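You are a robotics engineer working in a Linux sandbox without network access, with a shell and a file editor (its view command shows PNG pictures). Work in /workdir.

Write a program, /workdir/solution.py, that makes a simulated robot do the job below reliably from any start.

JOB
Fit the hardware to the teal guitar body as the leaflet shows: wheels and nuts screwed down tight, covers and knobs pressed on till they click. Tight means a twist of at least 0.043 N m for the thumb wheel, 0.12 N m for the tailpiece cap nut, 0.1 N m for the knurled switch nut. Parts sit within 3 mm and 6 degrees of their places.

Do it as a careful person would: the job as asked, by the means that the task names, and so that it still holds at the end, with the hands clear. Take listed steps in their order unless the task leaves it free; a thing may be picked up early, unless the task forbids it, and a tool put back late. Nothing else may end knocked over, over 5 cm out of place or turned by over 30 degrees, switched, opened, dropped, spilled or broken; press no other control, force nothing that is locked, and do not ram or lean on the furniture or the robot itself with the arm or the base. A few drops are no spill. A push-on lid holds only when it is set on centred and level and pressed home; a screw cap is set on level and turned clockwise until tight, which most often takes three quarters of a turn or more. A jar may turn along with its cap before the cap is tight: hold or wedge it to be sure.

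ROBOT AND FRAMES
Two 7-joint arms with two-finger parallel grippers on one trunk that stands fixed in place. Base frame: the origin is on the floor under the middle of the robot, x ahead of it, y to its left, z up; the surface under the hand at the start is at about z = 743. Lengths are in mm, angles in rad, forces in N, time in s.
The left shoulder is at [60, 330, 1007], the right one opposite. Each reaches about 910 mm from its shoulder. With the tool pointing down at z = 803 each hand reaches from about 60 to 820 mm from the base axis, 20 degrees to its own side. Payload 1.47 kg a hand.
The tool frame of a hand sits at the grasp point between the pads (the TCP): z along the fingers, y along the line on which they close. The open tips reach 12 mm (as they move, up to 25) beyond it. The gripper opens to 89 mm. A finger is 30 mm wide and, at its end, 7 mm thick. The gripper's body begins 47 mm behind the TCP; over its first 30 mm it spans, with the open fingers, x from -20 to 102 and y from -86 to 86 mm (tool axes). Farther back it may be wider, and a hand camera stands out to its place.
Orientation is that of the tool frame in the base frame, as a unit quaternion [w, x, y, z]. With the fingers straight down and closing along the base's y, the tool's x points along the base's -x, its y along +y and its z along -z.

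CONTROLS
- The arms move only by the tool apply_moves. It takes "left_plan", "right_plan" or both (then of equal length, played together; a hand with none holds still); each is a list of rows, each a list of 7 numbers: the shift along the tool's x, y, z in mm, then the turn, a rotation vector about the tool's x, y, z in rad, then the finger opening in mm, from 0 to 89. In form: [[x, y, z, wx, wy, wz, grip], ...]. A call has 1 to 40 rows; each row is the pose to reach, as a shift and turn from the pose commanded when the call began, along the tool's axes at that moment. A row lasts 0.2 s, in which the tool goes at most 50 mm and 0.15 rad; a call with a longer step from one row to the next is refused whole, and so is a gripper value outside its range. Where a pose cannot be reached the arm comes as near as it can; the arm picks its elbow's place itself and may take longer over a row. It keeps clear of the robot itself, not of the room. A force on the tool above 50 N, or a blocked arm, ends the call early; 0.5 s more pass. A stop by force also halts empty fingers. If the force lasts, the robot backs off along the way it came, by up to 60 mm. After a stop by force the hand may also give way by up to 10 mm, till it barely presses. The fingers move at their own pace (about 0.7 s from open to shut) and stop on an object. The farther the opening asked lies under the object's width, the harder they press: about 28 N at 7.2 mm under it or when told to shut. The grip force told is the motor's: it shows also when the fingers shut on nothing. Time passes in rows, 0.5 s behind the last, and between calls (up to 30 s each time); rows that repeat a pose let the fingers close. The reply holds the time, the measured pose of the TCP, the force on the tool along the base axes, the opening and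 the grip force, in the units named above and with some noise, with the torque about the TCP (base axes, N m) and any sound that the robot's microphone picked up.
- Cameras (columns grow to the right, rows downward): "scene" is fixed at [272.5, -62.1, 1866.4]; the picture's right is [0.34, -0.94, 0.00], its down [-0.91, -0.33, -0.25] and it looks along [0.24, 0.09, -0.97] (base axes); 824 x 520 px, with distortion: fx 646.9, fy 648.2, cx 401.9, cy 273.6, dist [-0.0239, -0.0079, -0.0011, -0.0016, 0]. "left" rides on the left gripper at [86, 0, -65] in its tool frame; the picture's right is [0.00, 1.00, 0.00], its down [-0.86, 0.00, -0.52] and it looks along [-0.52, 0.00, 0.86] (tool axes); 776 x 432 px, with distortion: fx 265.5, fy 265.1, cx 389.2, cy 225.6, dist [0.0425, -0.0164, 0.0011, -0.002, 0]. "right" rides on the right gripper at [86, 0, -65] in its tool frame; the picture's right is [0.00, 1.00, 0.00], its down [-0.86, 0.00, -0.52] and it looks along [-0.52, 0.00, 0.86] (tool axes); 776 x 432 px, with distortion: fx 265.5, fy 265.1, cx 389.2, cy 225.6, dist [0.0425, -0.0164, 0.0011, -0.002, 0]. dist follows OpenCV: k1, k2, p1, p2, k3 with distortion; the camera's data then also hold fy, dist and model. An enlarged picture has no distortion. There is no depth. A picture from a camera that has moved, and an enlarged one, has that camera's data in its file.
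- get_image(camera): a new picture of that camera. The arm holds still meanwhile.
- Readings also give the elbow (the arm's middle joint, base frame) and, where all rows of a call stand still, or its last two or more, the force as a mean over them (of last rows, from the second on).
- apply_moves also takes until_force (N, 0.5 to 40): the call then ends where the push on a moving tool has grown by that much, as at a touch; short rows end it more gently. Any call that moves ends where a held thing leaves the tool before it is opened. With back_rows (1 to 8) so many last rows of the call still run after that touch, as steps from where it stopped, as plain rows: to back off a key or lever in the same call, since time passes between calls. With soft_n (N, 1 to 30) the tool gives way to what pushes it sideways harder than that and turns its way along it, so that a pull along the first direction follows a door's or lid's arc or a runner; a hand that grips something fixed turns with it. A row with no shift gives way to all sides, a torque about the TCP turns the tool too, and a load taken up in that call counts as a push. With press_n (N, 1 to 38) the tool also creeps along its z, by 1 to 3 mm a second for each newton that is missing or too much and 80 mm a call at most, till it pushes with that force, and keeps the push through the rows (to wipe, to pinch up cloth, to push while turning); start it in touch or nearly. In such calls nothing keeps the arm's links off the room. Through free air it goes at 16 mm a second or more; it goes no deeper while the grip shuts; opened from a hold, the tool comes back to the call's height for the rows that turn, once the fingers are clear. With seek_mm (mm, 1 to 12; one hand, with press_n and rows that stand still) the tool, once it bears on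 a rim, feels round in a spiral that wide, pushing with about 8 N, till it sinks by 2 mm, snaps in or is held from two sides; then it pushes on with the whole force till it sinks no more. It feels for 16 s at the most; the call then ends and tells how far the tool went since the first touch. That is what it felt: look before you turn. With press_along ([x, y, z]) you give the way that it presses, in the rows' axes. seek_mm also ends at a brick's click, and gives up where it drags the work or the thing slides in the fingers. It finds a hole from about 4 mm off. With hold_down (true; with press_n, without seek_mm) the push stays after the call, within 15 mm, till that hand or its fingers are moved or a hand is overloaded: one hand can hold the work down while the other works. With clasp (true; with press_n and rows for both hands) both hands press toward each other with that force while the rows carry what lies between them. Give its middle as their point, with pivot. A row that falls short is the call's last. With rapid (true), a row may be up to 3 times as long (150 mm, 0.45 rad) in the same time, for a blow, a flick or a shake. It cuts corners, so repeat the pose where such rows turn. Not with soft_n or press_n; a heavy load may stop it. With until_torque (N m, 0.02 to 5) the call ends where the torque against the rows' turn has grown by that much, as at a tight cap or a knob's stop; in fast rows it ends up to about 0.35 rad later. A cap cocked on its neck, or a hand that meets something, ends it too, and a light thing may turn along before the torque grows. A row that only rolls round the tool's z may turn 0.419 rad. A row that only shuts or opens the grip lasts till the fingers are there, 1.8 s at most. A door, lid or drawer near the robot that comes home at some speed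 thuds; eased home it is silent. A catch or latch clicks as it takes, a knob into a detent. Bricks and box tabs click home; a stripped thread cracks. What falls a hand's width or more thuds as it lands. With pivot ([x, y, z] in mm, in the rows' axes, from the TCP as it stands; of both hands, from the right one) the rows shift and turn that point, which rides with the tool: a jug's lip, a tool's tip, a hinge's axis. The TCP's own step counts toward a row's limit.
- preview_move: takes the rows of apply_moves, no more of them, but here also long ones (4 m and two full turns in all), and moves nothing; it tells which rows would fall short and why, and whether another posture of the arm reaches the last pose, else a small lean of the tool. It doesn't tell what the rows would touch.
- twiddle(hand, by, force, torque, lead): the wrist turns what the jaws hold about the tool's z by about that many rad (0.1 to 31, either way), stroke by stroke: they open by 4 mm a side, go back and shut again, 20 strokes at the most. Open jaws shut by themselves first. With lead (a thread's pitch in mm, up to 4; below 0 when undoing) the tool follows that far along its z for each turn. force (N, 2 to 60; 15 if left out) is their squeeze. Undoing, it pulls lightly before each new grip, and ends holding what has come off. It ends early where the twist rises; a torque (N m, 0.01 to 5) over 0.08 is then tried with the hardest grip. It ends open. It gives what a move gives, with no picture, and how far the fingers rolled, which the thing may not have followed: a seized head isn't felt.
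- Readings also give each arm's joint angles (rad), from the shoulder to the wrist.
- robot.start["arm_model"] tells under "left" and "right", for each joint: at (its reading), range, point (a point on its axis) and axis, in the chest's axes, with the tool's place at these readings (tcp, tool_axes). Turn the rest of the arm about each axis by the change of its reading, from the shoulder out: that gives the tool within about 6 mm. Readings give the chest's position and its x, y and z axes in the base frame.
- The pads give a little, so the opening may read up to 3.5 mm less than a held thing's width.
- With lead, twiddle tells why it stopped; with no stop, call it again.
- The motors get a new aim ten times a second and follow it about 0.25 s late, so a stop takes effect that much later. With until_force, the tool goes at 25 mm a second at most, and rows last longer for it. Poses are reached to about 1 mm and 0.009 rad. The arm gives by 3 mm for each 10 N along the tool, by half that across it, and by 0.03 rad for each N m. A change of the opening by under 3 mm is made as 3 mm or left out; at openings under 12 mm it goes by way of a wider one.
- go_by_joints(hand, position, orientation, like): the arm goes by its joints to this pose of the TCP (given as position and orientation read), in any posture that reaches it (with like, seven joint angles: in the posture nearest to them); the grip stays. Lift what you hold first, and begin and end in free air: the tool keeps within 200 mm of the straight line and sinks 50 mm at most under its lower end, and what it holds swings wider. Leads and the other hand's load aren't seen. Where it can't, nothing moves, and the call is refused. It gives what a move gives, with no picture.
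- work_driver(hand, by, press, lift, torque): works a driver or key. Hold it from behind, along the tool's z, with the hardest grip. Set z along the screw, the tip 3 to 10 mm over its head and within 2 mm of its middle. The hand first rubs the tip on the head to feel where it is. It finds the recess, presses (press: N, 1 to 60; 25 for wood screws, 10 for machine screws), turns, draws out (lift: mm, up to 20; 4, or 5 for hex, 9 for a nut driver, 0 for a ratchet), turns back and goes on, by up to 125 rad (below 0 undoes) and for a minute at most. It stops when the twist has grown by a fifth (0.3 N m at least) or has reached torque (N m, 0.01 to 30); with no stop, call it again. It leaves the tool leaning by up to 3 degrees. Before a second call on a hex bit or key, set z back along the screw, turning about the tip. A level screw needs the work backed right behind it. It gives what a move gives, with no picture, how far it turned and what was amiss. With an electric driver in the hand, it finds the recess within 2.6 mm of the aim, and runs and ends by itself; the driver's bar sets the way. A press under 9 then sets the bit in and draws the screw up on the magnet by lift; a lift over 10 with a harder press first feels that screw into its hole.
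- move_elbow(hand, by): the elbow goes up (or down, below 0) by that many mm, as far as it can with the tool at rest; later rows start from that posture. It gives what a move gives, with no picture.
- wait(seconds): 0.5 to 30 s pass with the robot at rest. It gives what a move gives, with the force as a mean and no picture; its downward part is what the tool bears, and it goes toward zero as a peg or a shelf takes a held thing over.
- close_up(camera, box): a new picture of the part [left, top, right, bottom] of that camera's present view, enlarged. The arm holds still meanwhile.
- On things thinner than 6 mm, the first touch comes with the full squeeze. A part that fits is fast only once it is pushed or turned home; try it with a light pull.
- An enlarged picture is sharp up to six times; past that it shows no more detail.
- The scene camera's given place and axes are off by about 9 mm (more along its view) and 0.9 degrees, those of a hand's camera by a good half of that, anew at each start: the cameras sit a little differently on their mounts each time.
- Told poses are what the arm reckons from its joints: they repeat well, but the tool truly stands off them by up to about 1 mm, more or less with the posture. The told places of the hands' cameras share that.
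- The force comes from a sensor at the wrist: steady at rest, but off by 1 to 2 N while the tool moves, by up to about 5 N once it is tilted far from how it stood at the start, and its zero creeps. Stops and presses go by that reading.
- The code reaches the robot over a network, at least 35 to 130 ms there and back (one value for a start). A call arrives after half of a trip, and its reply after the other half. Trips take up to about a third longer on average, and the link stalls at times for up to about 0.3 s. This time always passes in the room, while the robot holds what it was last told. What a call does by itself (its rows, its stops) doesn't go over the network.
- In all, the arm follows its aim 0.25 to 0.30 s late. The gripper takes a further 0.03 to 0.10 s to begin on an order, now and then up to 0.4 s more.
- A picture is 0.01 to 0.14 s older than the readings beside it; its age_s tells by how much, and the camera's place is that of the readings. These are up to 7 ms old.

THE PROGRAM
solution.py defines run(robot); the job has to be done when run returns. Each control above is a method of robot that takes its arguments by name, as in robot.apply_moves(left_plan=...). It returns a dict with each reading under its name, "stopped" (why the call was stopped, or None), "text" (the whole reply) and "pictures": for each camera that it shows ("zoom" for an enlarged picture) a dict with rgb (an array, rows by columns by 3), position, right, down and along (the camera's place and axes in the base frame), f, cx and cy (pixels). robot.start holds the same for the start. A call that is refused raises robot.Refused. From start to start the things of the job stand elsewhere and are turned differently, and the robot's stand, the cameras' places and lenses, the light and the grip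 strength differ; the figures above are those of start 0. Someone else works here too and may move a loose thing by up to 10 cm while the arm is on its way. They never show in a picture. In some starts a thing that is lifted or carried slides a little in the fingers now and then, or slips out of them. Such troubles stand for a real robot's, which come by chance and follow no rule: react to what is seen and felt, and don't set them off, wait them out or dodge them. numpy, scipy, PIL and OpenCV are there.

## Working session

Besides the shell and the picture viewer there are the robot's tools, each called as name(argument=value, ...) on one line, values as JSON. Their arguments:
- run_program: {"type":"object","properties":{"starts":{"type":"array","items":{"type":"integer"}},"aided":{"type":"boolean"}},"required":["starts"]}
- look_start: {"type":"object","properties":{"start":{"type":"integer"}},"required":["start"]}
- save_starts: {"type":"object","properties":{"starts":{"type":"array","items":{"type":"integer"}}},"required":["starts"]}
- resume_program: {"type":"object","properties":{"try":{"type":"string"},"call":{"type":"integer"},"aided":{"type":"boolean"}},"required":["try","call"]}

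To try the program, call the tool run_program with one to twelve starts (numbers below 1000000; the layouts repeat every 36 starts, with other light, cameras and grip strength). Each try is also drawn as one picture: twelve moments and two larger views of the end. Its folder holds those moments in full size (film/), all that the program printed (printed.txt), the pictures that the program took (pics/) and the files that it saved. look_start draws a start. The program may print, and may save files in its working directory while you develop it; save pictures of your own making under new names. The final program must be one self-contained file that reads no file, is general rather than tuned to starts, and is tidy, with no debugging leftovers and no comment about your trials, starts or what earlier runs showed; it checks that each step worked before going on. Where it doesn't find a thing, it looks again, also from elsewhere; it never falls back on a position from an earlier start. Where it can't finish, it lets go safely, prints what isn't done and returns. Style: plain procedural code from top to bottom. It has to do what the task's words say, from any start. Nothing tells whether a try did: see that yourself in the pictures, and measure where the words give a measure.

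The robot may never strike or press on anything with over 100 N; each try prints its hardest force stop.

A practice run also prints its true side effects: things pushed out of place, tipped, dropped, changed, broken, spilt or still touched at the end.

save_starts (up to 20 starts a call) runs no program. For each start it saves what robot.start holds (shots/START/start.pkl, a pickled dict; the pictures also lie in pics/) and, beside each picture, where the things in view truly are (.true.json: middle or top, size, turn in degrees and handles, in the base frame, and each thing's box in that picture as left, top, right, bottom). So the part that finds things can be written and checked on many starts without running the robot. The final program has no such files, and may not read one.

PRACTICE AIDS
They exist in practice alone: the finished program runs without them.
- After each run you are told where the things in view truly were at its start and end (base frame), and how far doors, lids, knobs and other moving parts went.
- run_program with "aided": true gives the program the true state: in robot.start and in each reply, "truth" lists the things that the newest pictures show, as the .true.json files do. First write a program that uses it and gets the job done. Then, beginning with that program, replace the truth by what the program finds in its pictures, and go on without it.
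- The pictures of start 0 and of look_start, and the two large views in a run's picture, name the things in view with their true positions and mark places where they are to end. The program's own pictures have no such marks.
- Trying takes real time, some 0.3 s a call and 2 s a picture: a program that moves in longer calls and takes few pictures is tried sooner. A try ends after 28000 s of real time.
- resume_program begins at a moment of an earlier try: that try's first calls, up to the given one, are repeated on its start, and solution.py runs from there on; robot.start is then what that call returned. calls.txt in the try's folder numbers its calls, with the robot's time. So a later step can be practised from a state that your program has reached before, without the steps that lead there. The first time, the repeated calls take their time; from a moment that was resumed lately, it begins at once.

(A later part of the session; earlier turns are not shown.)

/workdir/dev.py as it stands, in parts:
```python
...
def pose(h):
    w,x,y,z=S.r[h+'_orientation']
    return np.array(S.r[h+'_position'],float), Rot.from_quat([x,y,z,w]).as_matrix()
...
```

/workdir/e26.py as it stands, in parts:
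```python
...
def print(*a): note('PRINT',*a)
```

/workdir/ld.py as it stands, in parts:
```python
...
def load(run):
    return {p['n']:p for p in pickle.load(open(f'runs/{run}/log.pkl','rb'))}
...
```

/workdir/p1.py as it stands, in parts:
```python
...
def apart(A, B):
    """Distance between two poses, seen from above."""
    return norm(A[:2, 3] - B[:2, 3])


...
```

```bash
cd /workdir && cat p4.py p7.py p9.py; cat log.py
```

```text
# ---------------------------------------------------------------- finding the body and the surroundings

BODY_PLAN = joined(*[FITTINGS[at] for at in CAVITIES], NECK_POCKET, mark(OUTLINE, 0, spacing=8))
TABLE_BOX = (150, 900, -520, 620)


def body_shape():
    """The body with all that is fitted to it so far."""
    return joined(NECK_POCKET, *FITTINGS.values(), *[carried(PARTS[p.kind].shape, p.on_body) for p in S.fitted])


def body_in(view):
    """The body's pose in a wide picture, or None."""
    z = 786 if S.body is None else S.body[2, 3]
    shape = body_shape()
    for _, T in candidates(flattened(view, z, TABLE_BOX, 2.5), BODY_PLAN, 0, np.arange(-np.pi, np.pi, 0.03), 2, 0.3):
        T = fit([view], shape, T, (10, 10, 10, 0.01, 0.01, 0.05), (6, 5, 4, 3, 2, 1.5))
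        share, count = agreement(view, shape, T)
        if share > 0.5 and count > 150:
            return T
    return None


def find_body(hand):
    """Look for the body from above the table, from one place after another."""
    for x, y in ((560, -60), (520, 120), (560, -220), (650, 0), (430, 0)):
        travel(hand, any_heading(hand, (x, y, 1030)))
        T = body_in(look(hand))
        if T is not None:
            return T
    raise Setback("the guitar body is not to be seen")


def body_near(view, shape):
    """The body's pose in a picture from a camera whose mount is not yet known, or None."""
    found = []
    for z in (0, -7, 7, -14, 14):
        nearby = np.array([shifted(S.body, (x, y, z)) for x in np.arange(-24, 25, 1.5) for y in np.arange(-24, 25, 1.5)])
        T = fit([view], shape, best_of(view, shape, nearby, 4), (10, 10, 10, 0.02, 0.02, 0.03), (4, 4, 3, 3, 2, 1.5, 1))
        found.append((agreement(view, shape, T)[0], T))
        if found[-1][0] > 0.78:
            break
    share, T = max(found, key=lambda one: one[0])
    return T if share > 0.6 else None


def calibrate(hand):
    """Find how the camera truly sits on the hand: turn the wrist above the body, then touch its top once."""
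    use(hand)
    spot = apply(S.body, (0, 70, 115))
    shape, views = body_shape(), []
    ahead = bearing(hand, frame(spot)) - np.pi
    for place, turn in ((apply(S.body, (0, -40, 115)), 0), (spot, 0), (spot, -2.1), (spot, 2.1)):
        travel(hand, [pointing_down(place, ahead + turn * share) for share in (1, 0.8, 0.6)], opening=89)
        view = look(hand, apply(S.tool[hand], [(30, -165, 115), (30, 165, 115)]))
        T = body_near(view, shape)
        if T is None:
            raise Setback("the body's edges are not where they were")
        view.from_body = inv(T) @ view.camera
        views.append(view)

    def misfit(x):
        body, mount = S.body @ frame(x[:3], x[3:6]), frame(x[6:9], x[9:])
        gaps = [inv(body @ view.from_body) @ view.told @ mount for view in views]
        return np.concatenate([np.r_[G[:3, 3], 150 * turn_of(G)] for G in gaps] + [x[6:] / MOUNT_SLACK * 0.1])

    x = least_squares(misfit, np.zeros(12), x_scale=[1, 1, 1, 0.01, 0.01, 0.01] * 2).x
    for view in views:
        view.camera = view.told @ frame(x[6:9], x[9:])
    body = fit(views, shape, S.body @ frame(x[:3], x[3:6]), (10, 10, 10, 0.02, 0.02, 0.03), (1.5, 1, 0.8),
               mount_slack=MOUNT_SLACK)
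    if np.mean([agreement(view, shape, body)[0] for view in views]) < 0.66:
        raise Setback("the pictures of the body do not agree")
    above = pointing_down(apply(body, (0, 70, 25 + 22)), ahead)
    S.opening[hand] = 19
    move(hand, pointing_down(spot, ahead), step=20)
    move(hand, above, step=20, rest=1)
    if not lower(hand, 44, force=2, step=1):
        raise Setback("the fingers did not feel the body's top")
    pause(hand)
    touch = apply(S.tool[hand], (0, 0, tip_reach(width(hand))))
    move(hand, above, step=10)
    higher = apply(inv(body), touch)[2] * UP
    S.mount[hand] = inv(views[0].tool) @ shifted(views[0].camera, higher)
    S.body = S.body_by[hand] = shifted(body, higher)


def find_leaflet(view):
    """The white leaflet leans back behind the body. Tells how clearly its foot and sides show, and its pose."""
    up, half = np.array([np.sin(LEAFLET.lean), 0, np.cos(LEAFLET.lean)]), LEAFLET.width / 2
    foot = [((0, y, 0) + 4 * up, (-7, y, 0)) for y in np.linspace(8 - half, half - 8, 24)]
    sides = [((0, side * (half - 5), 0) + h * up, (0, side * (half + 5), 0) + h * up)
             for side in (-1, 1) for h in np.linspace(8, 200, 12)]
    pairs = np.array(foot + sides)
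    red = np.where(unblocked(view), np.log(cv2.blur(view.rgb[..., 0], (2, 2)) + np.float32(30)), np.nan)
    places = np.array([(S.body[0, 3] + x, S.body[1, 3] + y, table_z())
                       for x in np.arange(150, 391, 4) for y in np.arange(-150, 151, 5)])
    found = []
    for yaw in np.arange(-0.3, 0.31, 0.02):
        pixels = project(view, places[:, None, None] + apply(level((0, 0, 0), yaw), pairs))
        inside, outside = (np.where(in_picture(view, pixels[:, :, k]), sample(red, pixels[:, :, k]), np.nan) for k in (0, 1))
        paper = inside > np.nanpercentile(red, 85)
        score = np.nansum(np.where(paper, np.minimum(inside - outside, 0.3), 0 * inside - 0.15), axis=1) / 0.3 / len(pairs)
        found.append((score.max(), level(places[score.argmax()], yaw)))
    return max(found, key=lambda one: one[0])


def find_wall(view):
    """The wall stands along the table's left edge. Tells its y, or None."""
    x, y = S.body[:2, 3]
    flat = flattened(view, table_z(), (x, x + 350, y + 400, y + 850), 3)
    rgb = sample(view.rgb, flat.pixels) + 10.0
    blueness = np.ma.median(np.ma.array(np.log(rgb[..., 2] / rgb[..., 0]), mask=~flat.valid), axis=0)
    drop = (blueness[:-6] - blueness[6:]).filled(0)
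    if drop.max() < 0.15:
        return None
    return flat.origin[1] + flat.cell * (np.median(np.flatnonzero(drop > 0.6 * drop.max())) + 3)


def find_mat(view):
    """The mat lies under the body. Tells how clearly it shows, and its pose."""
    T = level(apply(S.body, (0, 20, -BODY_HEIGHT)), yaw_of(S.body))
    nearby = np.array([shifted(T, (x, y, 0)) for x in np.arange(-110, 111, 4) for y in np.arange(-110, 111, 4)])
    T = fit([view], MAT.shape, best_of(view, MAT.shape, nearby, 2), (10, 10, 0.3, 0.001, 0.001, 0.1), (6, 4, 3, 2))
    share, count = agreement(view, MAT.shape, T)
    return share * min(1, count / 170), T


def find_board(view):
    """The peg board is a patch of wood's colour, with other colours all round it. Tells how clearly it shows, and its pose."""
    flat = flattened(view, table_z() + BOARD.height, TABLE_BOX, 3)
    red, _, blue = sample(view.rgb, flat.pixels).transpose(2, 0, 1) + 10.0
    wood = np.where(flat.valid, red > np.maximum(1.36 * blue, np.median(view.rgb[..., 0])), 0.4).astype(np.float32)
    x, y = np.mgrid[-32:33, -32:33] * flat.cell
    found = []
    for yaw in np.arange(0, np.pi, 0.05):
        spun = (x + 1j * y) * np.exp(-1j * yaw)
        beyond = np.maximum(abs(spun.real) - BOARD.length / 2, abs(spun.imag) - BOARD.width / 2)
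        inside, around = (beyond < 0) & (beyond > -25), (beyond > 0) & (beyond < 12)
        score = cv2.filter2D(wood, -1, inside / inside.sum() - around / around.sum())
        place = flat.origin + flat.cell * np.array(np.unravel_index(score.argmax(), score.shape))
        found.append((score.max(), level((*place, table_z()), yaw)))
    score, T = max(found, key=lambda one: one[0])
    T = fit([view], BOARD.shape, T, (3, 3, 0.3, 0.001, 0.001, 0.05), (3, 2, 1.5))
    return agreement(view, BOARD.shape, T)[0] * (score > 0.65), T


def note_surroundings(view):
    """Whatever of mat, peg board, leaflet and wall a wide picture shows well, or better than it was seen before."""
    for name, finder in (("mat", find_mat), ("board", find_board), ("leaflet", find_leaflet)):
        clearness, T = finder(view)
        if clearness > min(S.clearest.get(name, 0.4), 0.95):
            S.clearest[name] = clearness
            setattr(S, name, T)
    if not S.wall_seen and (wall := find_wall(view)) is not None:
        S.wall, S.wall_seen = wall, True


# ---------------------------------------------------------------- checking and making fast

def hand_over(step, z, opening):
    """Bring a hand upright over the seat, its finger tips z above the body. Tells which hand.

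    Screwing swings the elbow about, so it falls to the right hand, which is far from the wall.
    """
    for hand in ("right", "left") if step.thread else sorted(HANDS, key=lambda one: S.tool[one][2, 3]):
        place = apply(S.body, (*step.at, z + tip_reach(opening)))
        goals = [pointing_down(place, yaw_of(S.body) + turn) for turn in turns_of(step.kind)]
        goals = [T for T in goals if strain(hand, shifted(T, -z * UP), z) is not None]
        goals.sort(key=lambda T: strain(hand, T, 0) + 3 * abs(wrap(yaw_of(T) - yaw_of(S.tool[hand]))))
        if goals:
            use(hand)
            try:
                travel(hand, goals[:8], opening=opening)
            except NoWay:
                continue
            return hand
    raise Setback(f"no hand gets over the seat of the {step.kind}")


def inspect(step):
    """Look at a seat. Tells the hand, and the part's pose on the body if the part is on that seat."""
    size = PARTS[step.kind]
    for attempt in range(2):
        hand = hand_over(step, max(step.entry, step.taken + size.height) + 15, min(size.width + 30, 89))
        if see_body(hand) or attempt:
            break
        follow_body(hand)
    seat_pose = S.body @ frame((*step.at, step.home))
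    view = look(hand, np.r_[corners_of(step.kind, seat_pose, 8), corners_of(step.kind, shifted(seat_pose, 10 * UP), 8)])
    view.blockers += carried(body_shape(), S.body).solids
    found = []
    for rise in np.arange(0, min(step.entry, step.taken + 6) - step.home + 0.1, 1.5):
        spin = 1e-4 if is_round(step.kind) else 0.02
        T = fit([view], size.shape, seat_pose @ frame(rise * UP), (0.15, 0.15, 2, 0.03, 0.03, spin), (1.2, 1, 0.8, 0.6, 0.5, 0.4))
        found.append((agreement(view, size.shape, T)[0], T))
    share, T = max(found, key=lambda one: one[0])
    S.last_share = share
    return hand, inv(S.body) @ T if share > (0.4 if step.kind in FAINT else 0.61) else None


def is_home(step, T):
    return T is not None and abs(T[2, 3] - step.home) < 2.2 and tilt_of(T) < 0.1


def upright_at(step, z, heading):
    """The tool pose upright over the seat, with the TCP z above the body."""
    return pointing_down(apply(S.body, (*step.at, z)), heading)


def screw(hand, step, T):
    """Turn the part that sits on its thread at T till it is tight. Tells False if it turns and turns in vain."""
    grip, thread, z = GRIPS[step.kind], step.thread, T[2, 3]
    opening, heading, above_top = round(grip.width + 8, 1), yaw_of(S.aimed[hand]), PARTS[step.kind].height + 2

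    def grip_at(z):
        return upright_at(step, max(z + grip.low, thread.floor) + tip_reach(grip.width), heading)

    S.opening[hand] = opening
    settle_on(hand, shifted(grip_at(z), above_top * UP))
    if lower(hand, above_top) and S.tool[hand][2, 3] > grip_at(z)[2, 3] + 1.5:
        raise Setback(f"a finger met something beside the {step.kind}")
    for _ in range(thread.turns + 2):
        reply = call("twiddle", hand=hand, by=2 * np.pi, force=15, torque=thread.torque, lead=thread.lead)
        S.aimed[hand], gripped = S.tool[hand], abs(width(hand) - opening - 1) < 3.5
        tight = "rose to the torque" in reply["text"]
        if not gripped or (reply["stopped"] and not tight):
            raise Setback(f"the fingers did not turn the {step.kind}")
        if tight:
            break
        z = max(step.home, z - thread.lead)
        settle_on(hand, grip_at(z), within=1.0)
    rise(hand, 35)
    return tight


def push_home(hand, step, T):
    """Press on the part that sits on its seat at T with the tips of the shut fingers."""
    S.opening[hand] = 12
    top = T[2, 3] + PARTS[step.kind].height + tip_reach(12)
    settle_on(hand, upright_at(step, top + 5, yaw_of(S.aimed[hand])))
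    if lower(hand, 10):
        press(hand, (15, 25, 34))
    rise(hand, 35)


# ---------------------------------------------------------------- the job

def begin(robot):
    start = robot.start
    S.robot, S.readings, S.arm_model = robot, start, start["arm_model"]
    S.chest = frame(start["chest position"], turn_of(np.transpose(start["chest axes"])))
    S.tool = {hand: tool_in(start, hand) for hand in HANDS}
    S.aimed = dict(S.tool)
    S.opening = {hand: 89 for hand in HANDS}
    S.held = {hand: None for hand in HANDS}
    S.in_hand = {}
    S.lens = {hand: view_of(start["pictures"][hand]) for hand in HANDS}
    S.mount = {hand: inv(S.tool[hand]) @ S.lens[hand].told for hand in HANDS}
    S.body = S.mat = S.board = S.leaflet = None
    S.body_by = {}  # the arms reckon places a little differently
    S.clearest = {}
    S.wall, S.wall_seen = SHOULDER["left"][1] + 150, False
    S.loose, S.fitted = [], []
    S.missing = None  # the kind of the part that last went missing; it may have fallen over
    S.lost_at, S.searched_in_vain = (550, 200), False
    S.clicks = 0


def first_view(hand):
    start = S.robot.start
    return hand_view(hand, start["pictures"][hand], tool_in(start, hand), start[hand + "_grip_width"])


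def get_bearings():
    """Find the body, calibrate both hand cameras on it, and find the parts and what stands around."""
    S.body = body_in(first_view("right"))
    for hand in ("right", "left"):
        for attempt in range(3):
            try:
                if S.body is None or attempt:
                    use(hand)
                    S.body = find_body(hand)
                calibrate(hand)
                break
            except Setback as why:
                print(why)
        else:
            raise Stuck(f"the {hand} camera cannot be calibrated on the guitar body")
        note_surroundings(first_view(hand))
        search([(x, y, 1010) for x, y in VIEWPOINTS[hand]], lambda: False)
    search(MORE_VIEWPOINTS, all_found)


def holder():
    return next((hand for hand in HANDS if S.held[hand] is not None), None)


def draw_back():
    """After a setback: note a part that has left the fingers, and lift the working hand clear."""
    hand = min(HANDS, key=lambda one: S.tool[one][2, 3])
    if S.held[hand] is not None:
        pause(hand)
        try:
            check_hold(hand)
        except Setback as why:
            print(why)
    room = headroom(widened(obstacle_map(), 10), S.tool[hand], carried_points(hand, S.opening[hand]))
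    if room < 10:
        rise(hand, min(10 - room, 50), step=5)
    if is_twisted(hand, 1.2):
        swing_elbow(hand, 0)


def take_upright(step):
    """Take a part for this step; one that has fallen over is stood up first. Tells with which hand."""
    for _ in range(6):
        hand = holder() or take(find(step.kind), step)
        if is_upright(S.held[hand].kind):
            return hand
        lay_aside(hand)
    raise Setback(f"the {step.kind} does not stay upright")


def fit_part(step):
    """Do one step of the leaflet; after a setback, look how things stand and go on from there."""
    S.clicks, clumsy, maybe_seated = 0, 0, False
    for attempt in range(16):
        try:
            if attempt:
                draw_back()
            if clumsy >= 2 and holder():
                lay_aside(holder())
                clumsy = 0
            hand, T = inspect(step) if maybe_seated and not holder() else (None, None)
            if T is None:
                hand = take_upright(step)
                S.clicks, maybe_seated = 0, True
                seat(hand, step)
                hand, T = inspect(step)
            if T is None:
                raise Setback(f"the {step.kind} is not on its seat")
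            if step.thread:
                if not screw(hand, step, T):
                    if step.kind == "switch nut" and is_home(step, T):  # it has fallen on its seat upside down
                        S.loose.append(new_part("switch nut on its head", S.body @ T, 1))
                        maybe_seated = False
                    raise Setback(f"the {step.kind} does not get tight")
                hand, T = inspect(step)
            elif step.clicks and not (S.clicks and is_home(step, T)):
                push_home(hand, step, T)
                hand, T = inspect(step)
            if not is_home(step, T):
                if T is not None and not step.thread:  # it is to be taken off and set on anew
                    S.loose.append(new_part(step.kind, S.body @ T, 1))
                    maybe_seated = False
                raise Setback(f"the {step.kind} is not home")
            S.fitted.append(new_part(step.kind, None, 1, level((*step.at, step.home), np.pi * round(yaw_of(T) / np.pi))))
            return
        except Setback as why:
            print(why)
            clumsy += holder() is not None
    raise Stuck(f"the {step.kind} could not be fitted")


def clear_away():
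    """Lay down what is held, and take both hands away from the work."""
    for action in (draw_back, lambda: holder() and lay_aside(holder()), lambda: park("right"), lambda: park("left")):
        try:
            action()
        except Setback as why:
            print(why)


def run(robot):
    begin(robot)
    try:
        get_bearings()
        for step in STEPS:
            fit_part(step)
        print("All the hardware is fitted.")
    except Stuck as why:
        print(f"Stopped: {why}. Not fitted: {', '.join(step.kind for step in STEPS[len(S.fitted):])}.")
    clear_away()


import pickle as _pk, time as _tm, inspect as _ins, sys as _sys
LOG=[]; _N=[0]; _TR=[None]; _F=open('trace.txt','w')
def fmt(T): return f"{np.round(T[:3,3],2).tolist()} {np.round(turn_of(T),3).tolist()}"
_print=print
def note(*a): _print(*a,file=_F,flush=True)
def _where():
    f=_sys._getframe(2); out=[]
    while f and len(out)<4:
        if f.f_code.co_name not in('run','_run','_w','fit_part','resume','go','play','move','<module>','_run_code','_run_module_as_main'): out.append(f.f_code.co_name)
        f=f.f_back
    return '<'.join(out)
_call=call
def call(control,**a):
    try: r=_call(control,**a)
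    except Exception as e: note('REFUSED',control,e); raise
    _N[0]+=1; w=_where()
    if r.get('truth') is not None: _TR[0]=r['truth']
    for k,p in (r.get('pictures') or {}).items():
        if control=='close_up' and 'survey' in w and not (KEEP_ALL or S.missing): continue
        p=dict(p); p['rgb']=cv2.imencode('.png',p['rgb'])[1]; p['hand']=a.get('camera'); p['tag']=w; p['n']=_N[0]; p['mount']=S.mount[a['camera']].copy() if a.get('camera') in S.mount else None
        p['r']={k:v for k,v in S.readings.items() if k not in('pictures','text','arm_model','truth')}; p['truth']=r.get('truth'); p['S']=_pk.dumps(_state()); LOG.append(p)
    h=a.get('hand') or a.get('camera') or ('left' if 'left_plan' in a else 'right')
    if control in('get_image','close_up'):
        if not (control=='close_up' and 'survey' in w): note(_N[0],control,h,w)
    else:
        extra=' | '.join(l for l in r['text'].split('\n') if not l.startswith(('left','right','chest','time','hardest','stops so')))
        note(_N[0],r['time'],control[:7],h[0],w,r[h+'_position'],'F',r[h+'_wrist_force'],'M',r[h+'_wrist_torque'],'w',r[h+'_grip_width'],'hd',round(yaw_of(S.tool[h]),2),'j3/7',r[h+'_joint angles'][2],r[h+'_joint angles'][6],'gap',round(wall_gap(*arm_at('left',joint_angles('left'))[:2])),extra.replace('the force on the tool changed by as much as was asked; the commanded pose now lies on the row\'s line, as far along as the tool got','TOUCH'))
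    return r
KEEP_ALL=False
def _state():
    d={k:v for k,v in S.__dict__.items() if k not in('robot','readings','lens')}
    d['lens']={h:Bag(f=v.f,centre=v.centre,size=v.size) for h,v in S.lens.items()}
    d['readings']={k:v for k,v in S.readings.items() if k not in('pictures','text','arm_model','truth')}
    return d
def checkpoint(tag):
    note('CHECKPOINT',tag,_N[0]); _pk.dump(_state(),open(f'state_{_N[0]}.pkl','wb'))
def restore(robot,path,n):
    S.__dict__.update(_pk.load(open(f'/workdir/{path}/state_{n}.pkl','rb'))); S.robot=robot; _N[0]=n; S.__dict__.setdefault('missing',None); S.__dict__.setdefault('searched_in_vain',False); S.__dict__.setdefault('clearest',{})
def dump(): _pk.dump(LOG,open('log.pkl','wb'))
def _trace(name,after):
    f=globals()[name]
    def _w(*a,**k):
        r=f(*a,**k); note('   >',name,after(r,*a,**k)); return r
    globals()[name]=_w
_trace('see_again',lambda r,h,p,rad:f'{p.kind} change {r:.2f} clear {p.clearness:.2f} {fmt(p.pose)}')
_trace('see_body',lambda r,h:f'{r} {S.body_share:.2f} {fmt(S.body)}')
_trace('aim',lambda r,h,st:f'share {S.last_share:.2f} hand {fmt(S.in_hand[h]@FINGERS_DOWN)} body {fmt(S.body)} part-on-body {fmt(inv(S.body)@S.tool[h]@S.in_hand[h])}')
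_trace('ease_down',lambda r,h,st:f'{r} {fmt(inv(S.body)@S.tool[h]@S.in_hand[h])}')
_trace('catch_thread',lambda r,h:f'{r}')
_trace('approach',lambda r,p,st:f'{p.kind} {r[0]} cost {r[1].cost:.0f} pitch {r[1].pitch} opening {r[1].opening} {fmt(p.pose)}')
_trace('inspect',lambda r,st:f'{st.kind} share {S.last_share:.2f} {None if r[1] is None else fmt(r[1])} TRUTH '+str([(t['name'][-6:],t['centre'],t.get('yaw'),t.get('tilt'),t.get('foot_top_z')) for t in (_TR[0] or []) if st.kind.split()[-1] in t['name'] and norm(np.array(t['centre'][:2])-apply(S.body,(*st.at,0))[:2])<20]))
_run=run
def print(*a): _print(round(S.readings['time']),_N[0],*a); note('PRINT',*a)
_fit_part=fit_part
def fit_part(step):
    checkpoint(f'{len(S.fitted)} {step.kind}'); _fit_part(step); dump()
def resume(robot,path,n,last=16):
    restore(robot,path,n)
    try:
        for step in STEPS[len(S.fitted):last]: fit_part(step)
    except Stuck as why: print('STUCK',why)
    clear_away()
def run(robot):
    try: (go if 'go' in globals() else _run)(robot)
    except Exception as e:
        import traceback; note(traceback.format_exc()); _print('CRASH',repr(e)[:150],[(f.name,f.lineno) for f in traceback.extract_tb(e.__traceback__)][-4:])
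    finally: dump()
```

```bash
cd /workdir && cat ld.py ds.py t14.py; ls runs | tail -12; grep -n "switch ring" runs/038_start38/trace.txt | cut -c1-220 | head -30
```

```text
for f in ('p1','p2','p3','p4','p5','p6','p7','p9','dv'): exec(open(f+'.py').read())
def load(run):
    return {p['n']:p for p in pickle.load(open(f'runs/{run}/log.pkl','rb'))}
def get(L,n):
    p=dict(L[n]); S.fallen=set(); S.missing=None; S.__dict__.update(pickle.loads(p['S'])); S.missing=S.missing or (STEPS[len(S.fitted)].kind if S.fallen else None); p['rgb']=cv2.imdecode(p['rgb'],1); h=p['hand']
    if h=='scene': return view_of(p),h
    return hand_view(h,p,S.tool[h],width(h)),h
def fmt(T): return f"{np.round(T[:3,3],2).tolist()} {np.round(turn_of(T),3).tolist()}"
# dataset of close-ups of loose parts: (run, tag, state, picture, hand, tool, opening, truths)
import glob, json
from PIL import Image
NAMES={'saddle bridge':'saddle bridge','tailpiece':'tailpiece','switch ring':'switch ring','soapbar pickup':'pickup','knurled switch nut':'switch nut','soapbar cover':'cover','thumb wheel':'thumb wheel','tailpiece cap nut':'cap nut','gold knob':'gold knob','black knob':'black knob'}
def centre_ray(v,z):
    c=v.camera; ray=c[:3,:3]@np.r_[(v.size/2-v.centre)/v.f,1]; return c[:3,3]+ray*(z-c[2,3])/ray[2]
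def survey_views(run,wide=False):
    L=load(run); k=min(n for n in L if 'see_again' in L[n]['tag']); truths={}
    for n in L:
        if n<k:
            for t in L[n]['truth'] or []: truths[(t['name'],*np.round(np.array(t['centre'])/8))]=t
    m0={}
    for n in L:
        if n<=k and L[n]['hand'] in HANDS: v,h=get(L,n); m0[h]=inv(v.tool)@view_of({**L[n],'rgb':v.rgb}).told
    get(L,k); S.clearest={}
    if not wide:
        for _,v,_ in survey_views(run,True): note_surroundings(v)
    S.loose=[]; hand=None; cal=[L[n]['position'] for n in L if 'calibrate' in L[n]['tag']]
    for f in sorted(glob.glob(f'runs/{run}/pics/*.json'),key=lambda f:int(f.split('/')[-1].split('_')[0]))[3:]:
        p=json.load(open(f))
        if norm(np.subtract(p['position'],L[k]['position']))<.5: break
        if 'zoom' not in f: hand=f.split('_')[-1][:-5]
        if hand is None or any(norm(np.subtract(p['position'],c))<.5 for c in cal) or ('zoom' in f)==wide: continue
        p['rgb']=np.array(Image.open(f[:-4]+'png').convert('RGB')); told=frame(p['position'],turn_of(np.c_[p['right'],p['down'],p['along']]))
        yield f.split('/')[-1],hand_view(hand,p,told@inv(m0[hand]),89),list(truths.values())
def again_views(run):
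    L=load(run)
    for n,p in L.items():
        if 'see_again' in p['tag']:
            v,h=get(L,n); yield n,v,p['truth']
def target(v,truths,within=22):
    best=None
    for t in truths:
        d=norm(centre_ray(v,t['centre'][2])-t['centre'])
        if d<within and (best is None or d<best[0]): best=(d,t)
    return None if best is None else best[1]
def true_pose(t):
    kind=NAMES[t['name']]; return kind,level((*t['centre'][:2],t['centre'][2]-PARTS[kind].height/2),np.radians(t['yaw'])+(np.pi/2 if kind in('saddle bridge','tailpiece','pickup','cover') else 0))
exec(open('ld.py').read())
ims=[]
for a in sys.argv[1:]:
    run,ns=a.split(':'); L=load(run)
    for n in map(int,ns.split(',')):
        v,h=get(L,n); ims.append(lite(v.rgb)); cv2.putText(ims[-1],f'{run} {n}',(5,20),0,.6,(0,255,255),1)
        for t in L[n]['truth'] or []:
            if t['tilt']>3: print(run,n,t['name'],t['centre'],t['yaw'],t['tilt'],t['foot_top_z'])
if len(ims)%2: ims.append(0*ims[0])
cv2.imwrite('tmp/a.png',np.vstack([np.hstack(ims[i:i+2]) for i in range(0,len(ims),2)]))
036_start46
036_start47
037_start36
037_start37
037_start38
037_start43
037_start48
037_start49
038_start38
038_start40
038_start48
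038_start49
44:   > approach switch ring right cost 3 pitch 0 opening 47.1 [458.06, 250.06, 755.56] [0.001, 0.001, 0.0]
46:   > see_again switch ring change 1.56 clear 0.99 [459.44, 249.62, 756.02] [-0.001, 0.0, -0.0]
49:   > see_again switch ring change 0.81 clear 0.99 [459.03, 249.68, 756.69] [-0.002, 0.001, -0.0]
55:RESULT ring test aborted the fingers shut to 24.4 mm, which is not the switch ring
56:CHECKPOINT 0 switch ring 180
59:   > approach switch ring right cost 0 pitch 0 opening 47.1 [459.03, 249.68, 756.69] [-0.002, 0.001, -0.0]
61:PRINT the switch ring is not where it was
68:   > examine switch ring 0.72 [461. 249. 755.] => [] TRUTH [('switch ring', [461.0, 249.0, 757.0], 32, -101.0)]
```

```bash
cd /workdir && grep -h "see_again switch ring" runs/036_*/trace.txt | cut -c1-200; cat e26.py
```

```text
   > see_again switch ring change 3.19 clear 1.00 [542.76, 282.0, 755.13] [-0.0, 0.0, -0.0]
   > see_again switch ring change 0.24 clear 1.00 [542.67, 282.14, 755.3] [-0.0, 0.001, -0.0]
   > see_again switch ring change 0.68 clear 0.98 [513.11, 254.86, 755.31] [-0.001, 0.0, 0.0]
   > see_again switch ring change 0.13 clear 0.98 [513.08, 254.93, 755.21] [-0.001, 0.0, 0.0]
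   > see_again switch ring change 1.41 clear 0.98 [458.78, 249.84, 756.08] [-0.0, 0.001, -0.0]
   > see_again switch ring change 0.66 clear 0.98 [459.41, 249.74, 755.92] [-0.0, 0.001, -0.0]
   > see_again switch ring change 1.27 clear 0.98 [576.89, 238.04, 755.02] [-0.017, 0.016, 0.0]
   > see_again switch ring change 0.49 clear 0.98 [576.8, 238.02, 755.08] [-0.001, 0.0, 0.0]
   > see_again switch ring change 1.42 clear 0.90 [571.29, 236.83, 755.37] [-0.021, 0.014, 0.0]
   > see_again switch ring change 0.57 clear 0.90 [571.37, 236.8, 755.51] [-0.001, 0.0, 0.0]
   > see_again switch ring change 2.10 clear 0.99 [560.29, 284.34, 755.1] [-0.0, 0.001, -0.0]
   > see_again switch ring change 0.14 clear 0.99 [560.36, 284.22, 755.12] [-0.0, 0.001, 0.0]
   > see_again switch ring change 2.25 clear 1.10 [581.82, 103.01, 785.81] [-0.0, 0.0, 0.0]
   > see_again switch ring change 0.26 clear 1.10 [581.98, 102.9, 785.63] [-0.001, 0.001, 0.0]
   > see_again switch ring change 1.85 clear 1.10 [581.0, 104.44, 785.85] [-0.0, 0.001, 0.0]
   > see_again switch ring change 0.19 clear 1.10 [581.17, 104.5, 785.9] [-0.001, 0.001, 0.0]
   > see_again switch ring change 2.49 clear 1.10 [579.56, 106.37, 785.73] [-0.0, 0.0, 0.0]
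   > see_again switch ring change 0.14 clear 1.10 [579.5, 106.36, 785.62] [-0.0, 0.001, 0.0]
   > see_again switch ring change 0.74 clear 1.10 [580.19, 106.22, 785.8] [-0.0, 0.0, 0.0]
   > see_again switch ring change 0.17 clear 1.10 [580.16, 106.06, 785.78] [-0.001, 0.001, 0.0]
   > see_again switch ring change 1.04 clear 1.10 [580.83, 105.28, 785.8] [-0.0, 0.0, -0.0]
   > see_again switch ring change 0.33 clear 1.10 [580.8, 104.95, 785.78] [-0.0, 0.001, 0.0]
   > see_again switch ring change 2.32 clear 1.10 [582.29, 103.19, 785.95] [-0.001, 0.001, -0.0]
   > see_again switch ring change 0.36 clear 1.10 [582.33, 103.28, 785.62] [-0.0, 0.001, 0.0]
   > see_again switch ring change 1.61 clear 1.17 [560.07, 124.77, 785.75] [-0.0, 0.0, -0.0]
   > see_again switch ring change 0.23 clear 1.17 [560.2, 124.96, 785.74] [-0.0, 0.0, 0.0]
   > see_again switch ring change 4.18 clear 1.17 [563.55, 122.47, 785.73] [-0.0, 0.0, 0.0]
   > see_again switch ring change 0.48 clear 1.17 [563.97, 122.32, 785.88] [-0.001, 0.001, -0.0]
   > see_again switch ring change 13.22 clear 1.17 [573.57, 113.25, 785.61] [-0.0, 0.0, 0.0]
   > see_again switch ring change 0.35 clear 1.17 [573.64, 113.15, 785.93] [-0.0, 0.001, -0.0]
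   > see_again switch ring change 0.36 clear 1.17 [573.93, 113.07, 785.74] [-0.001, 0.001, 0.0]
   > see_again switch ring change 7.44 clear 1.17 [579.47, 108.13, 785.82] [-0.001, 0.0, 0.0]
   > see_again switch ring change 0.18 clear 1.17 [579.54, 108.11, 785.66] [-0.0, 0.0, 0.0]
   > see_again switch ring change 0.31 clear 1.17 [579.53, 108.41, 785.61] [-0.0, 0.001, 0.0]
   > see_again switch ring change 5.18 clear 1.17 [583.54, 105.15, 785.82] [-0.0, 0.0, -0.0]
   > see_again switch ring change 0.19 clear 1.17 [583.37, 105.16, 785.75] [-0.0, 0.001, -0.0]
   > see_again switch ring change 9.55 clear 1.17 [590.21, 98.5, 785.93] [-0.001, 0.0, -0.0]
   > see_again switch ring change 0.28 clear 1.17 [590.22, 98.27, 785.77] [-0.0, 0.0, 0.0]
   > see_again switch ring change 0.27 clear 1.17 [590.16, 98.51, 785.69] [-0.001, 0.001, -0.0]
   > see_again switch ring change 0.57 clear 0.99 [469.92, 231.17, 754.48] [-0.0, 0.001, 0.0]
   > see_again switch ring change 0.27 clear 0.99 [470.17, 231.17, 754.55] [-0.0, 0.001, -0.0]
   > see_again switch ring change 1.30 clear 0.99 [508.61, 286.09, 755.54] [0.0, 0.0, -0.0]
   > see_again switch ring change 0.76 clear 0.99 [509.22, 286.22, 755.95] [-0.0, 0.001, -0.0]
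   > see_again switch ring change 1.08 clear 0.99 [520.29, 228.85, 755.23] [-0.0, 0.0, -0.0]
   > see_again switch ring change 0.26 clear 0.99 [520.09, 229.01, 755.19] [-0.0, 0.0, 0.0]
   > see_again switch ring change 0.93 clear 0.99 [521.37, 336.58, 755.02] [-0.0, 0.001, -0.0]
   > see_again switch ring change 0.35 clear 0.99 [521.27, 336.89, 754.88] [-0.0, 0.0, -0.0]
   > see_again switch ring change 1.39 clear 1.00 [520.88, 286.97, 755.33] [-0.0, 0.001, -0.0]
   > see_again switch ring change 0.23 clear 1.00 [521.1, 286.97, 755.31] [-0.001, 0.001, -0.0]
   > see_again switch ring change 1.12 clear 1.00 [459.61, 242.36, 755.43] [-0.001, 0.001, 0.0]
   > see_again switch ring change 0.16 clear 1.00 [459.56, 242.38, 755.28] [-0.001, 0.001, 0.0]

import os as _os, copy as _cp
_START=int(_os.getcwd().rstrip('/').split('start')[-1].split('/')[0]) if 'start' in _os.getcwd() else None
def _near(p,r=45): return [(t['name'],t['centre'],t['tilt'],t['yaw']) for t in (_TR[0] or []) if norm(np.array(t['centre'][:2])-p[:2])<r]
_trace('examine',lambda r,p:f'{p.kind} {p.clearness:.2f} {p.pose[:3,3].round()} => '+str([(q.kind,round(float(q.clearness),2),fmt(q.pose)) for q in S.loose if apart(q.pose,p.pose)<25])+' TRUTH '+str(_near(p.pose[:3,3],30)))
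def screw(hand,step,T): return True
class Timeout(Exception): pass
_call2=call; CAP=[1e9]
def call(control,**a):
    if S.readings['time']>CAP[0]: CAP[0]=1e9; raise Timeout()
    return _call2(control,**a)
def _where():
    f=_sys._getframe(3); out=[]
    while f and len(out)<4:
        if f.f_code.co_name not in('run','_run','_w','fit_part','resume','go','play','move','<module>','_run_code','_run_module_as_main'): out.append(f.f_code.co_name)
        f=f.f_back
    return '<'.join(out)
DEPTH=[0]; _fg=feel_ground
def feel_ground(hand):
    _fg(hand)
    if DEPTH[0]: rise(hand,-DEPTH[0]); pause(hand)
def ring_test():
    step=STEPS[6]; hand=take(find(step.kind),step); lay_aside(hand)
    V=[(0.6,0,8),(0.8,0,8),(0.6,1.5,5),(0.8,1.5,5),(0.45,0,5),(0.7,0,4.5)]
    for pitch,DEPTH[0],SQUEEZE[0] in V[_START%6:]+V[:_START%6]:
        RING_PITCHES[:]=[pitch,-pitch]
        try:
            hand=take(find(step.kind),step); w=width(hand); set_opening(hand,25.1); pause(hand); check_hold(hand)
            rise(hand,40); pause(hand); check_hold(hand); see_in_hand(hand,look(hand,corners_of(step.kind,S.tool[hand]@S.in_hand[hand],6)))
            note('RESULT ring ok',pitch,DEPTH,SQUEEZE,w,width(hand),fmt(S.tool[hand]@S.in_hand[hand]),round(S.last_share,2)); lay_aside(hand)
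        except Setback as why:
            note('RESULT ring FAIL',pitch,DEPTH,SQUEEZE,why); draw_back()
    RING_PITCHES[:]=[0.6,-0.6,0.8]; DEPTH[0],SQUEEZE[0]=0,8
def flip(step):
    """turn a part on its head by the program's own means"""
    kind=step.kind; part=find(kind); part.kind=kind+' on its head'
    if kind=='thumb wheel':
        keep=(PARTS[part.kind],GRIPS[part.kind]); PARTS[part.kind]=Bag(**{**PARTS[kind].__dict__,'rest':keep[0].rest}); PARTS[part.kind].upright=kind
    _sa=globals()['see_again']
    def sa(hand,p,r):
        k=p.kind; p.kind=kind
        try: return _sa(hand,p,r)
        finally: p.kind=k
    globals()['see_again']=sa
    _ig=globals()['is_thin']; globals()['is_thin']=lambda p:False
    try:
        if kind=='thumb wheel':
            PARTS[part.kind].face=6.9; GRIPS[part.kind]=Bag(width=18.6,low=1,high=4)
        hand=take(part,step)
    finally:
        globals()['see_again']=_sa; globals()['is_thin']=_ig
        if kind=='thumb wheel': PARTS[part.kind],GRIPS[part.kind]=keep
    lay_aside(hand)
    q=[q for q in loose(kind) if q.pose[2,3]>S.body[2,3]-5]
    if q and on_side(q[0].kind):
        P=PARTS[q[0].kind]; keep=P.rest
        if kind=='thumb wheel': P.rest=keep@OVERTURNED
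        try: lay_aside(take(q[0],step))
        finally: P.rest=keep
    return str([(q.kind,q.pose[:3,3].round().tolist()) for q in loose(kind)])
def go(robot):
    begin(robot)
    try: get_bearings()
    except Stuck as why: print('STUCK',why); return
    CAP[0]=S.readings['time']+280
    try: ring_test()
    except (Setback,Timeout,Stuck) as why: note('RESULT ring test aborted',why)
    CAP[0]=S.readings['time']+80
    try: fit_part(STEPS[6]); note('RESULT ring fitted')
    except (Timeout,Stuck) as why: note('RESULT ring not fitted',why)
    CAP[0]=1e9; dump()
def print(*a): note('PRINT',*a)
```

```bash
cd /workdir && sed -n 40,70p runs/038_start38/trace.txt | cut -c1-230; cat > t60.py <<'E'
exec(open('ld.py').read())
import glob
for run in sorted(glob.glob('runs/036_*'))+sorted(glob.glob('runs/038_*')):
    run=run[5:]; L=load(run); k=0
    for n,p in L.items():
        if 'see_again' in p['tag']:
            st=pickle.loads(p['S'])
            ring=[q for q in st['loose'] if q.kind=='switch ring']
            h=p['hand']
            if ring and apart(ring[0].pose,st['tool'][h])<10 and ring[0].pose[2,3]<770:
                t=[t for t in p['truth'] if t['name']=='switch ring']
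                print(run,n,h,'est',ring[0].pose[:3,3].round(2),'level',round(st['body'][2,3]-45.4+15,2),'truth',t and (t[0]['centre'],t[0]['foot_top_z']))
E
python t60.py
```

```text
144 178.8 apply_m l travel<search<get_bearings [430.5, 299.3, 1008.7] F [0.5, -0.2, 0.3] M [0.05, 0.08, 0.0] w 88.4 hd 3.07 j3/7 0.033 -0.009 gap 31 
145 get_image left look<survey<search<get_bearings
171 197.5 apply_m l travel<park<use<approach [429.3, 330.3, 1270.6] F [-0.2, 0.0, -0.4] M [0.03, -0.04, 0.0] w 88.4 hd 3.14 j3/7 -0.007 -0.007 gap 35 
172 202.5 apply_m r travel<approach<take<ring_test [458.0, 250.5, 823.1] F [0.4, -0.3, 0.2] M [0.07, 0.06, 0.0] w 56.4 hd -2.1 j3/7 0.265 0.019 gap 35 
   > approach switch ring right cost 3 pitch 0 opening 47.1 [458.06, 250.06, 755.56] [0.001, 0.001, 0.0]
173 close_up right look<see_again<take<ring_test
   > see_again switch ring change 1.56 clear 0.99 [459.44, 249.62, 756.02] [-0.001, 0.0, -0.0]
174 204.4 apply_m r settle_on<take<ring_test [459.0, 249.3, 786.8] F [0.3, -0.6, 0.5] M [0.1, 0.04, 0.0] w 46.8 hd -2.09 j3/7 0.258 0.012 gap 35 
175 close_up right look<see_again<take<ring_test
   > see_again switch ring change 0.81 clear 0.99 [459.03, 249.68, 756.69] [-0.002, 0.001, -0.0]
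176 205.6 apply_m r settle_on<take<ring_test [459.3, 249.3, 785.0] F [0.0, -0.7, 0.5] M [0.12, 0.0, -0.01] w 46.3 hd -2.09 j3/7 0.258 0.012 gap 35 
177 206.9 apply_m r lower<take<ring_test [459.3, 249.7, 779.0] F [0.5, -0.2, 0.4] M [0.06, 0.07, -0.01] w 46.3 hd -2.09 j3/7 0.257 0.012 gap 35 
178 207.9 apply_m r pause<set_opening<take<ring_test [458.5, 249.8, 779.1] F [0.5, -0.3, 0.0] M [0.07, 0.08, 0.0] w 24.4 hd -2.09 j3/7 0.255 0.017 gap 35 
179 208.9 apply_m r pause<take<ring_test [458.5, 249.9, 779.3] F [0.4, -0.3, -0.1] M [0.06, 0.06, 0.0] w 24.4 hd -2.09 j3/7 0.255 0.017 gap 35 
180 210.0 apply_m r pause<set_opening<take<ring_test [459.4, 249.5, 779.4] F [0.2, -0.5, 0.5] M [0.09, 0.03, -0.01] w 46.3 hd -2.09 j3/7 0.255 0.016 gap 35 
RESULT ring test aborted the fingers shut to 24.4 mm, which is not the switch ring
CHECKPOINT 0 switch ring 180
181 211.1 apply_m r travel<approach<take<take_upright [459.3, 249.4, 790.9] F [0.3, -0.7, -0.2] M [0.12, 0.04, -0.01] w 46.3 hd -2.09 j3/7 0.257 0.016 gap 35 
182 212.6 apply_m r travel<approach<take<take_upright [458.7, 250.2, 822.5] F [0.4, -0.7, 0.2] M [0.13, 0.05, -0.01] w 56.7 hd -2.09 j3/7 0.26 0.01 gap 35 
   > approach switch ring right cost 0 pitch 0 opening 47.1 [459.03, 249.68, 756.69] [-0.002, 0.001, -0.0]
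183 close_up right look<see_again<take<take_upright
PRINT the switch ring is not where it was
184 217.9 apply_m r travel<park<use<search [430.8, -330.1, 1270.0] F [0.3, -0.4, 0.3] M [0.08, 0.04, -0.01] w 56.7 hd 3.14 j3/7 -0.14 0.019 gap 35 
185 220.7 apply_m l travel<search<find<take_upright [458.9, 249.6, 959.7] F [0.3, -0.1, 0.3] M [0.04, 0.05, 0.0] w 88.9 hd 2.95 j3/7 0.086 -0.042 gap 34 
186 get_image left look<survey<search<find
209 245.1 apply_m l travel<views_around<examine<survey [461.0, 247.7, 831.5] F [-0.3, 0.1, -0.3] M [0.02, -0.06, -0.01] w 88.4 hd -1.24 j3/7 0.22 2.108 gap 47 
211 249.7 apply_m l travel<views_around<examine<survey [461.2, 249.0, 831.3] F [-0.2, 0.1, -0.3] M [0.0, -0.04, 0.0] w 88.9 hd 2.94 j3/7 0.243 0.012 gap 47 
213 254.2 apply_m l travel<views_around<examine<survey [461.2, 248.7, 831.3] F [-0.2, -0.1, -0.1] M [0.04, -0.04, 0.0] w 88.4 hd 0.84 j3/7 0.265 -2.093 gap 47 
   > examine switch ring 0.72 [461. 249. 755.] => [] TRUTH [('switch ring', [461.0, 249.0, 757.0], 32, -101.0)]
215 260.1 apply_m l travel<search<find<take_upright [528.9, 179.4, 960.0] F [0.1, -0.2, 0.2] M [0.05, 0.02, 0.02] w 88.4 hd 2.83 j3/7 0.36 -0.051 gap 57 
216 get_image left look<survey<search<find
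036_start36 391 left est [540.14 283.71 754.63] level 754.92 truth ([543.0, 283.0, 756.0], [755.0, 757.0])
036_start36 393 left est [542.76 282.   755.13] level 754.92 truth ([543.0, 283.0, 756.0], [755.0, 757.0])
036_start37 379 right est [513.17 254.38 754.85] level 754.86 truth ([512.0, 256.0, 756.0], [755.0, 757.0])
036_start37 381 right est [513.11 254.86 755.31] level 754.86 truth ([512.0, 256.0, 756.0], [755.0, 757.0])
036_start38 377 right est [457.96 248.91 755.46] level 755.33 truth ([458.0, 250.0, 756.0], [755.0, 757.0])
036_start38 379 right est [458.78 249.84 756.08] level 755.33 truth ([458.0, 250.0, 756.0], [755.0, 757.0])
036_start39 618 right est [576.13 237.65 754.82] level 754.69 truth ([577.0, 238.0, 756.0], [755.0, 757.0])
036_start39 620 right est [576.89 238.04 755.02] level 754.69 truth ([577.0, 238.0, 756.0], [755.0, 757.0])
036_start40 400 right est [570.33 236.99 755.12] level 754.88 truth ([571.0, 237.0, 756.0], [755.0, 757.0])
036_start40 402 right est [571.29 236.83 755.37] level 754.88 truth ([571.0, 237.0, 756.0], [755.0, 757.0])
036_start41 477 left est [559.41 286.21 755.3 ] level 754.33 truth ([561.0, 286.0, 756.0], [755.0, 757.0])
036_start41 479 left est [560.29 284.34 755.1 ] level 754.33 truth ([561.0, 286.0, 756.0], [755.0, 757.0])
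036_start42 389 right est [469.37 231.24 754.36] level 754.24 truth ([470.0, 232.0, 756.0], [755.0, 757.0])
036_start42 391 right est [469.92 231.17 754.48] level 754.24 truth ([470.0, 232.0, 756.0], [755.0, 757.0])
036_start43 376 left est [509.33 286.83 754.78] level 755.44 truth ([509.0, 286.0, 756.0], [755.0, 757.0])
036_start43 378 left est [508.61 286.09 755.54] level 755.44 truth ([509.0, 286.0, 756.0], [755.0, 757.0])
036_start44 384 right est [519.53 228.14 754.96] level 754.88 truth ([520.0, 229.0, 756.0], [755.0, 757.0])
036_start44 386 right est [520.29 228.85 755.23] level 754.88 truth ([520.0, 229.0, 756.0], [755.0, 757.0])
036_start45 383 left est [520.61 336.47 755.53] level 754.61 truth ([521.0, 337.0, 756.0], [755.0, 757.0])
036_start45 385 left est [521.37 336.58 755.02] level 754.61 truth ([521.0, 337.0, 756.0], [755.0, 757.0])
036_start46 382 left est [520.07 288.   754.91] level 754.66 truth ([521.0, 287.0, 756.0], [755.0, 757.0])
036_start46 384 left est [520.88 286.97 755.33] level 754.66 truth ([521.0, 287.0, 756.0], [755.0, 757.0])
036_start47 441 right est [458.56 242.39 755.1 ] level 754.93 truth ([459.0, 242.0, 756.0], [755.0, 757.0])
036_start47 443 right est [459.61 242.36 755.43] level 754.93 truth ([459.0, 242.0, 756.0], [755.0, 757.0])
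038_start38 173 right est [458.06 250.06 755.56] level 755.35 truth ([458.0, 250.0, 756.0], [755.0, 757.0])
038_start38 175 right est [459.44 249.62 756.02] level 755.35 truth ([458.0, 250.0, 756.0], [755.0, 757.0])
038_start38 183 right est [459.03 249.68 756.69] level 755.35 truth ([461.0, 249.0, 757.0], [746.0, 768.0])
038_start40 200 right est [571.27 235.78 755.07] level 754.87 truth ([571.0, 237.0, 756.0], [755.0, 757.0])
038_start40 202 right est [570.94 236.72 755.45] level 754.87 truth ([571.0, 237.0, 756.0], [755.0, 757.0])
038_start48 172 right est [496.55 251.28 755.52] level 755.34 truth ([498.0, 251.0, 756.0], [755.0, 757.0])
038_start48 174 right est [497.95 251.38 756.03] level 755.34 truth ([498.0, 251.0, 756.0], [755.0, 757.0])
038_start49 177 left est [580.87 339.02 754.84] level 754.59 truth ([581.0, 339.0, 756.0], [755.0, 757.0])
038_start49 179 left est [581.72 337.85 755.27] level 754.59 truth ([581.0, 339.0, 756.0], [755.0, 757.0])
```

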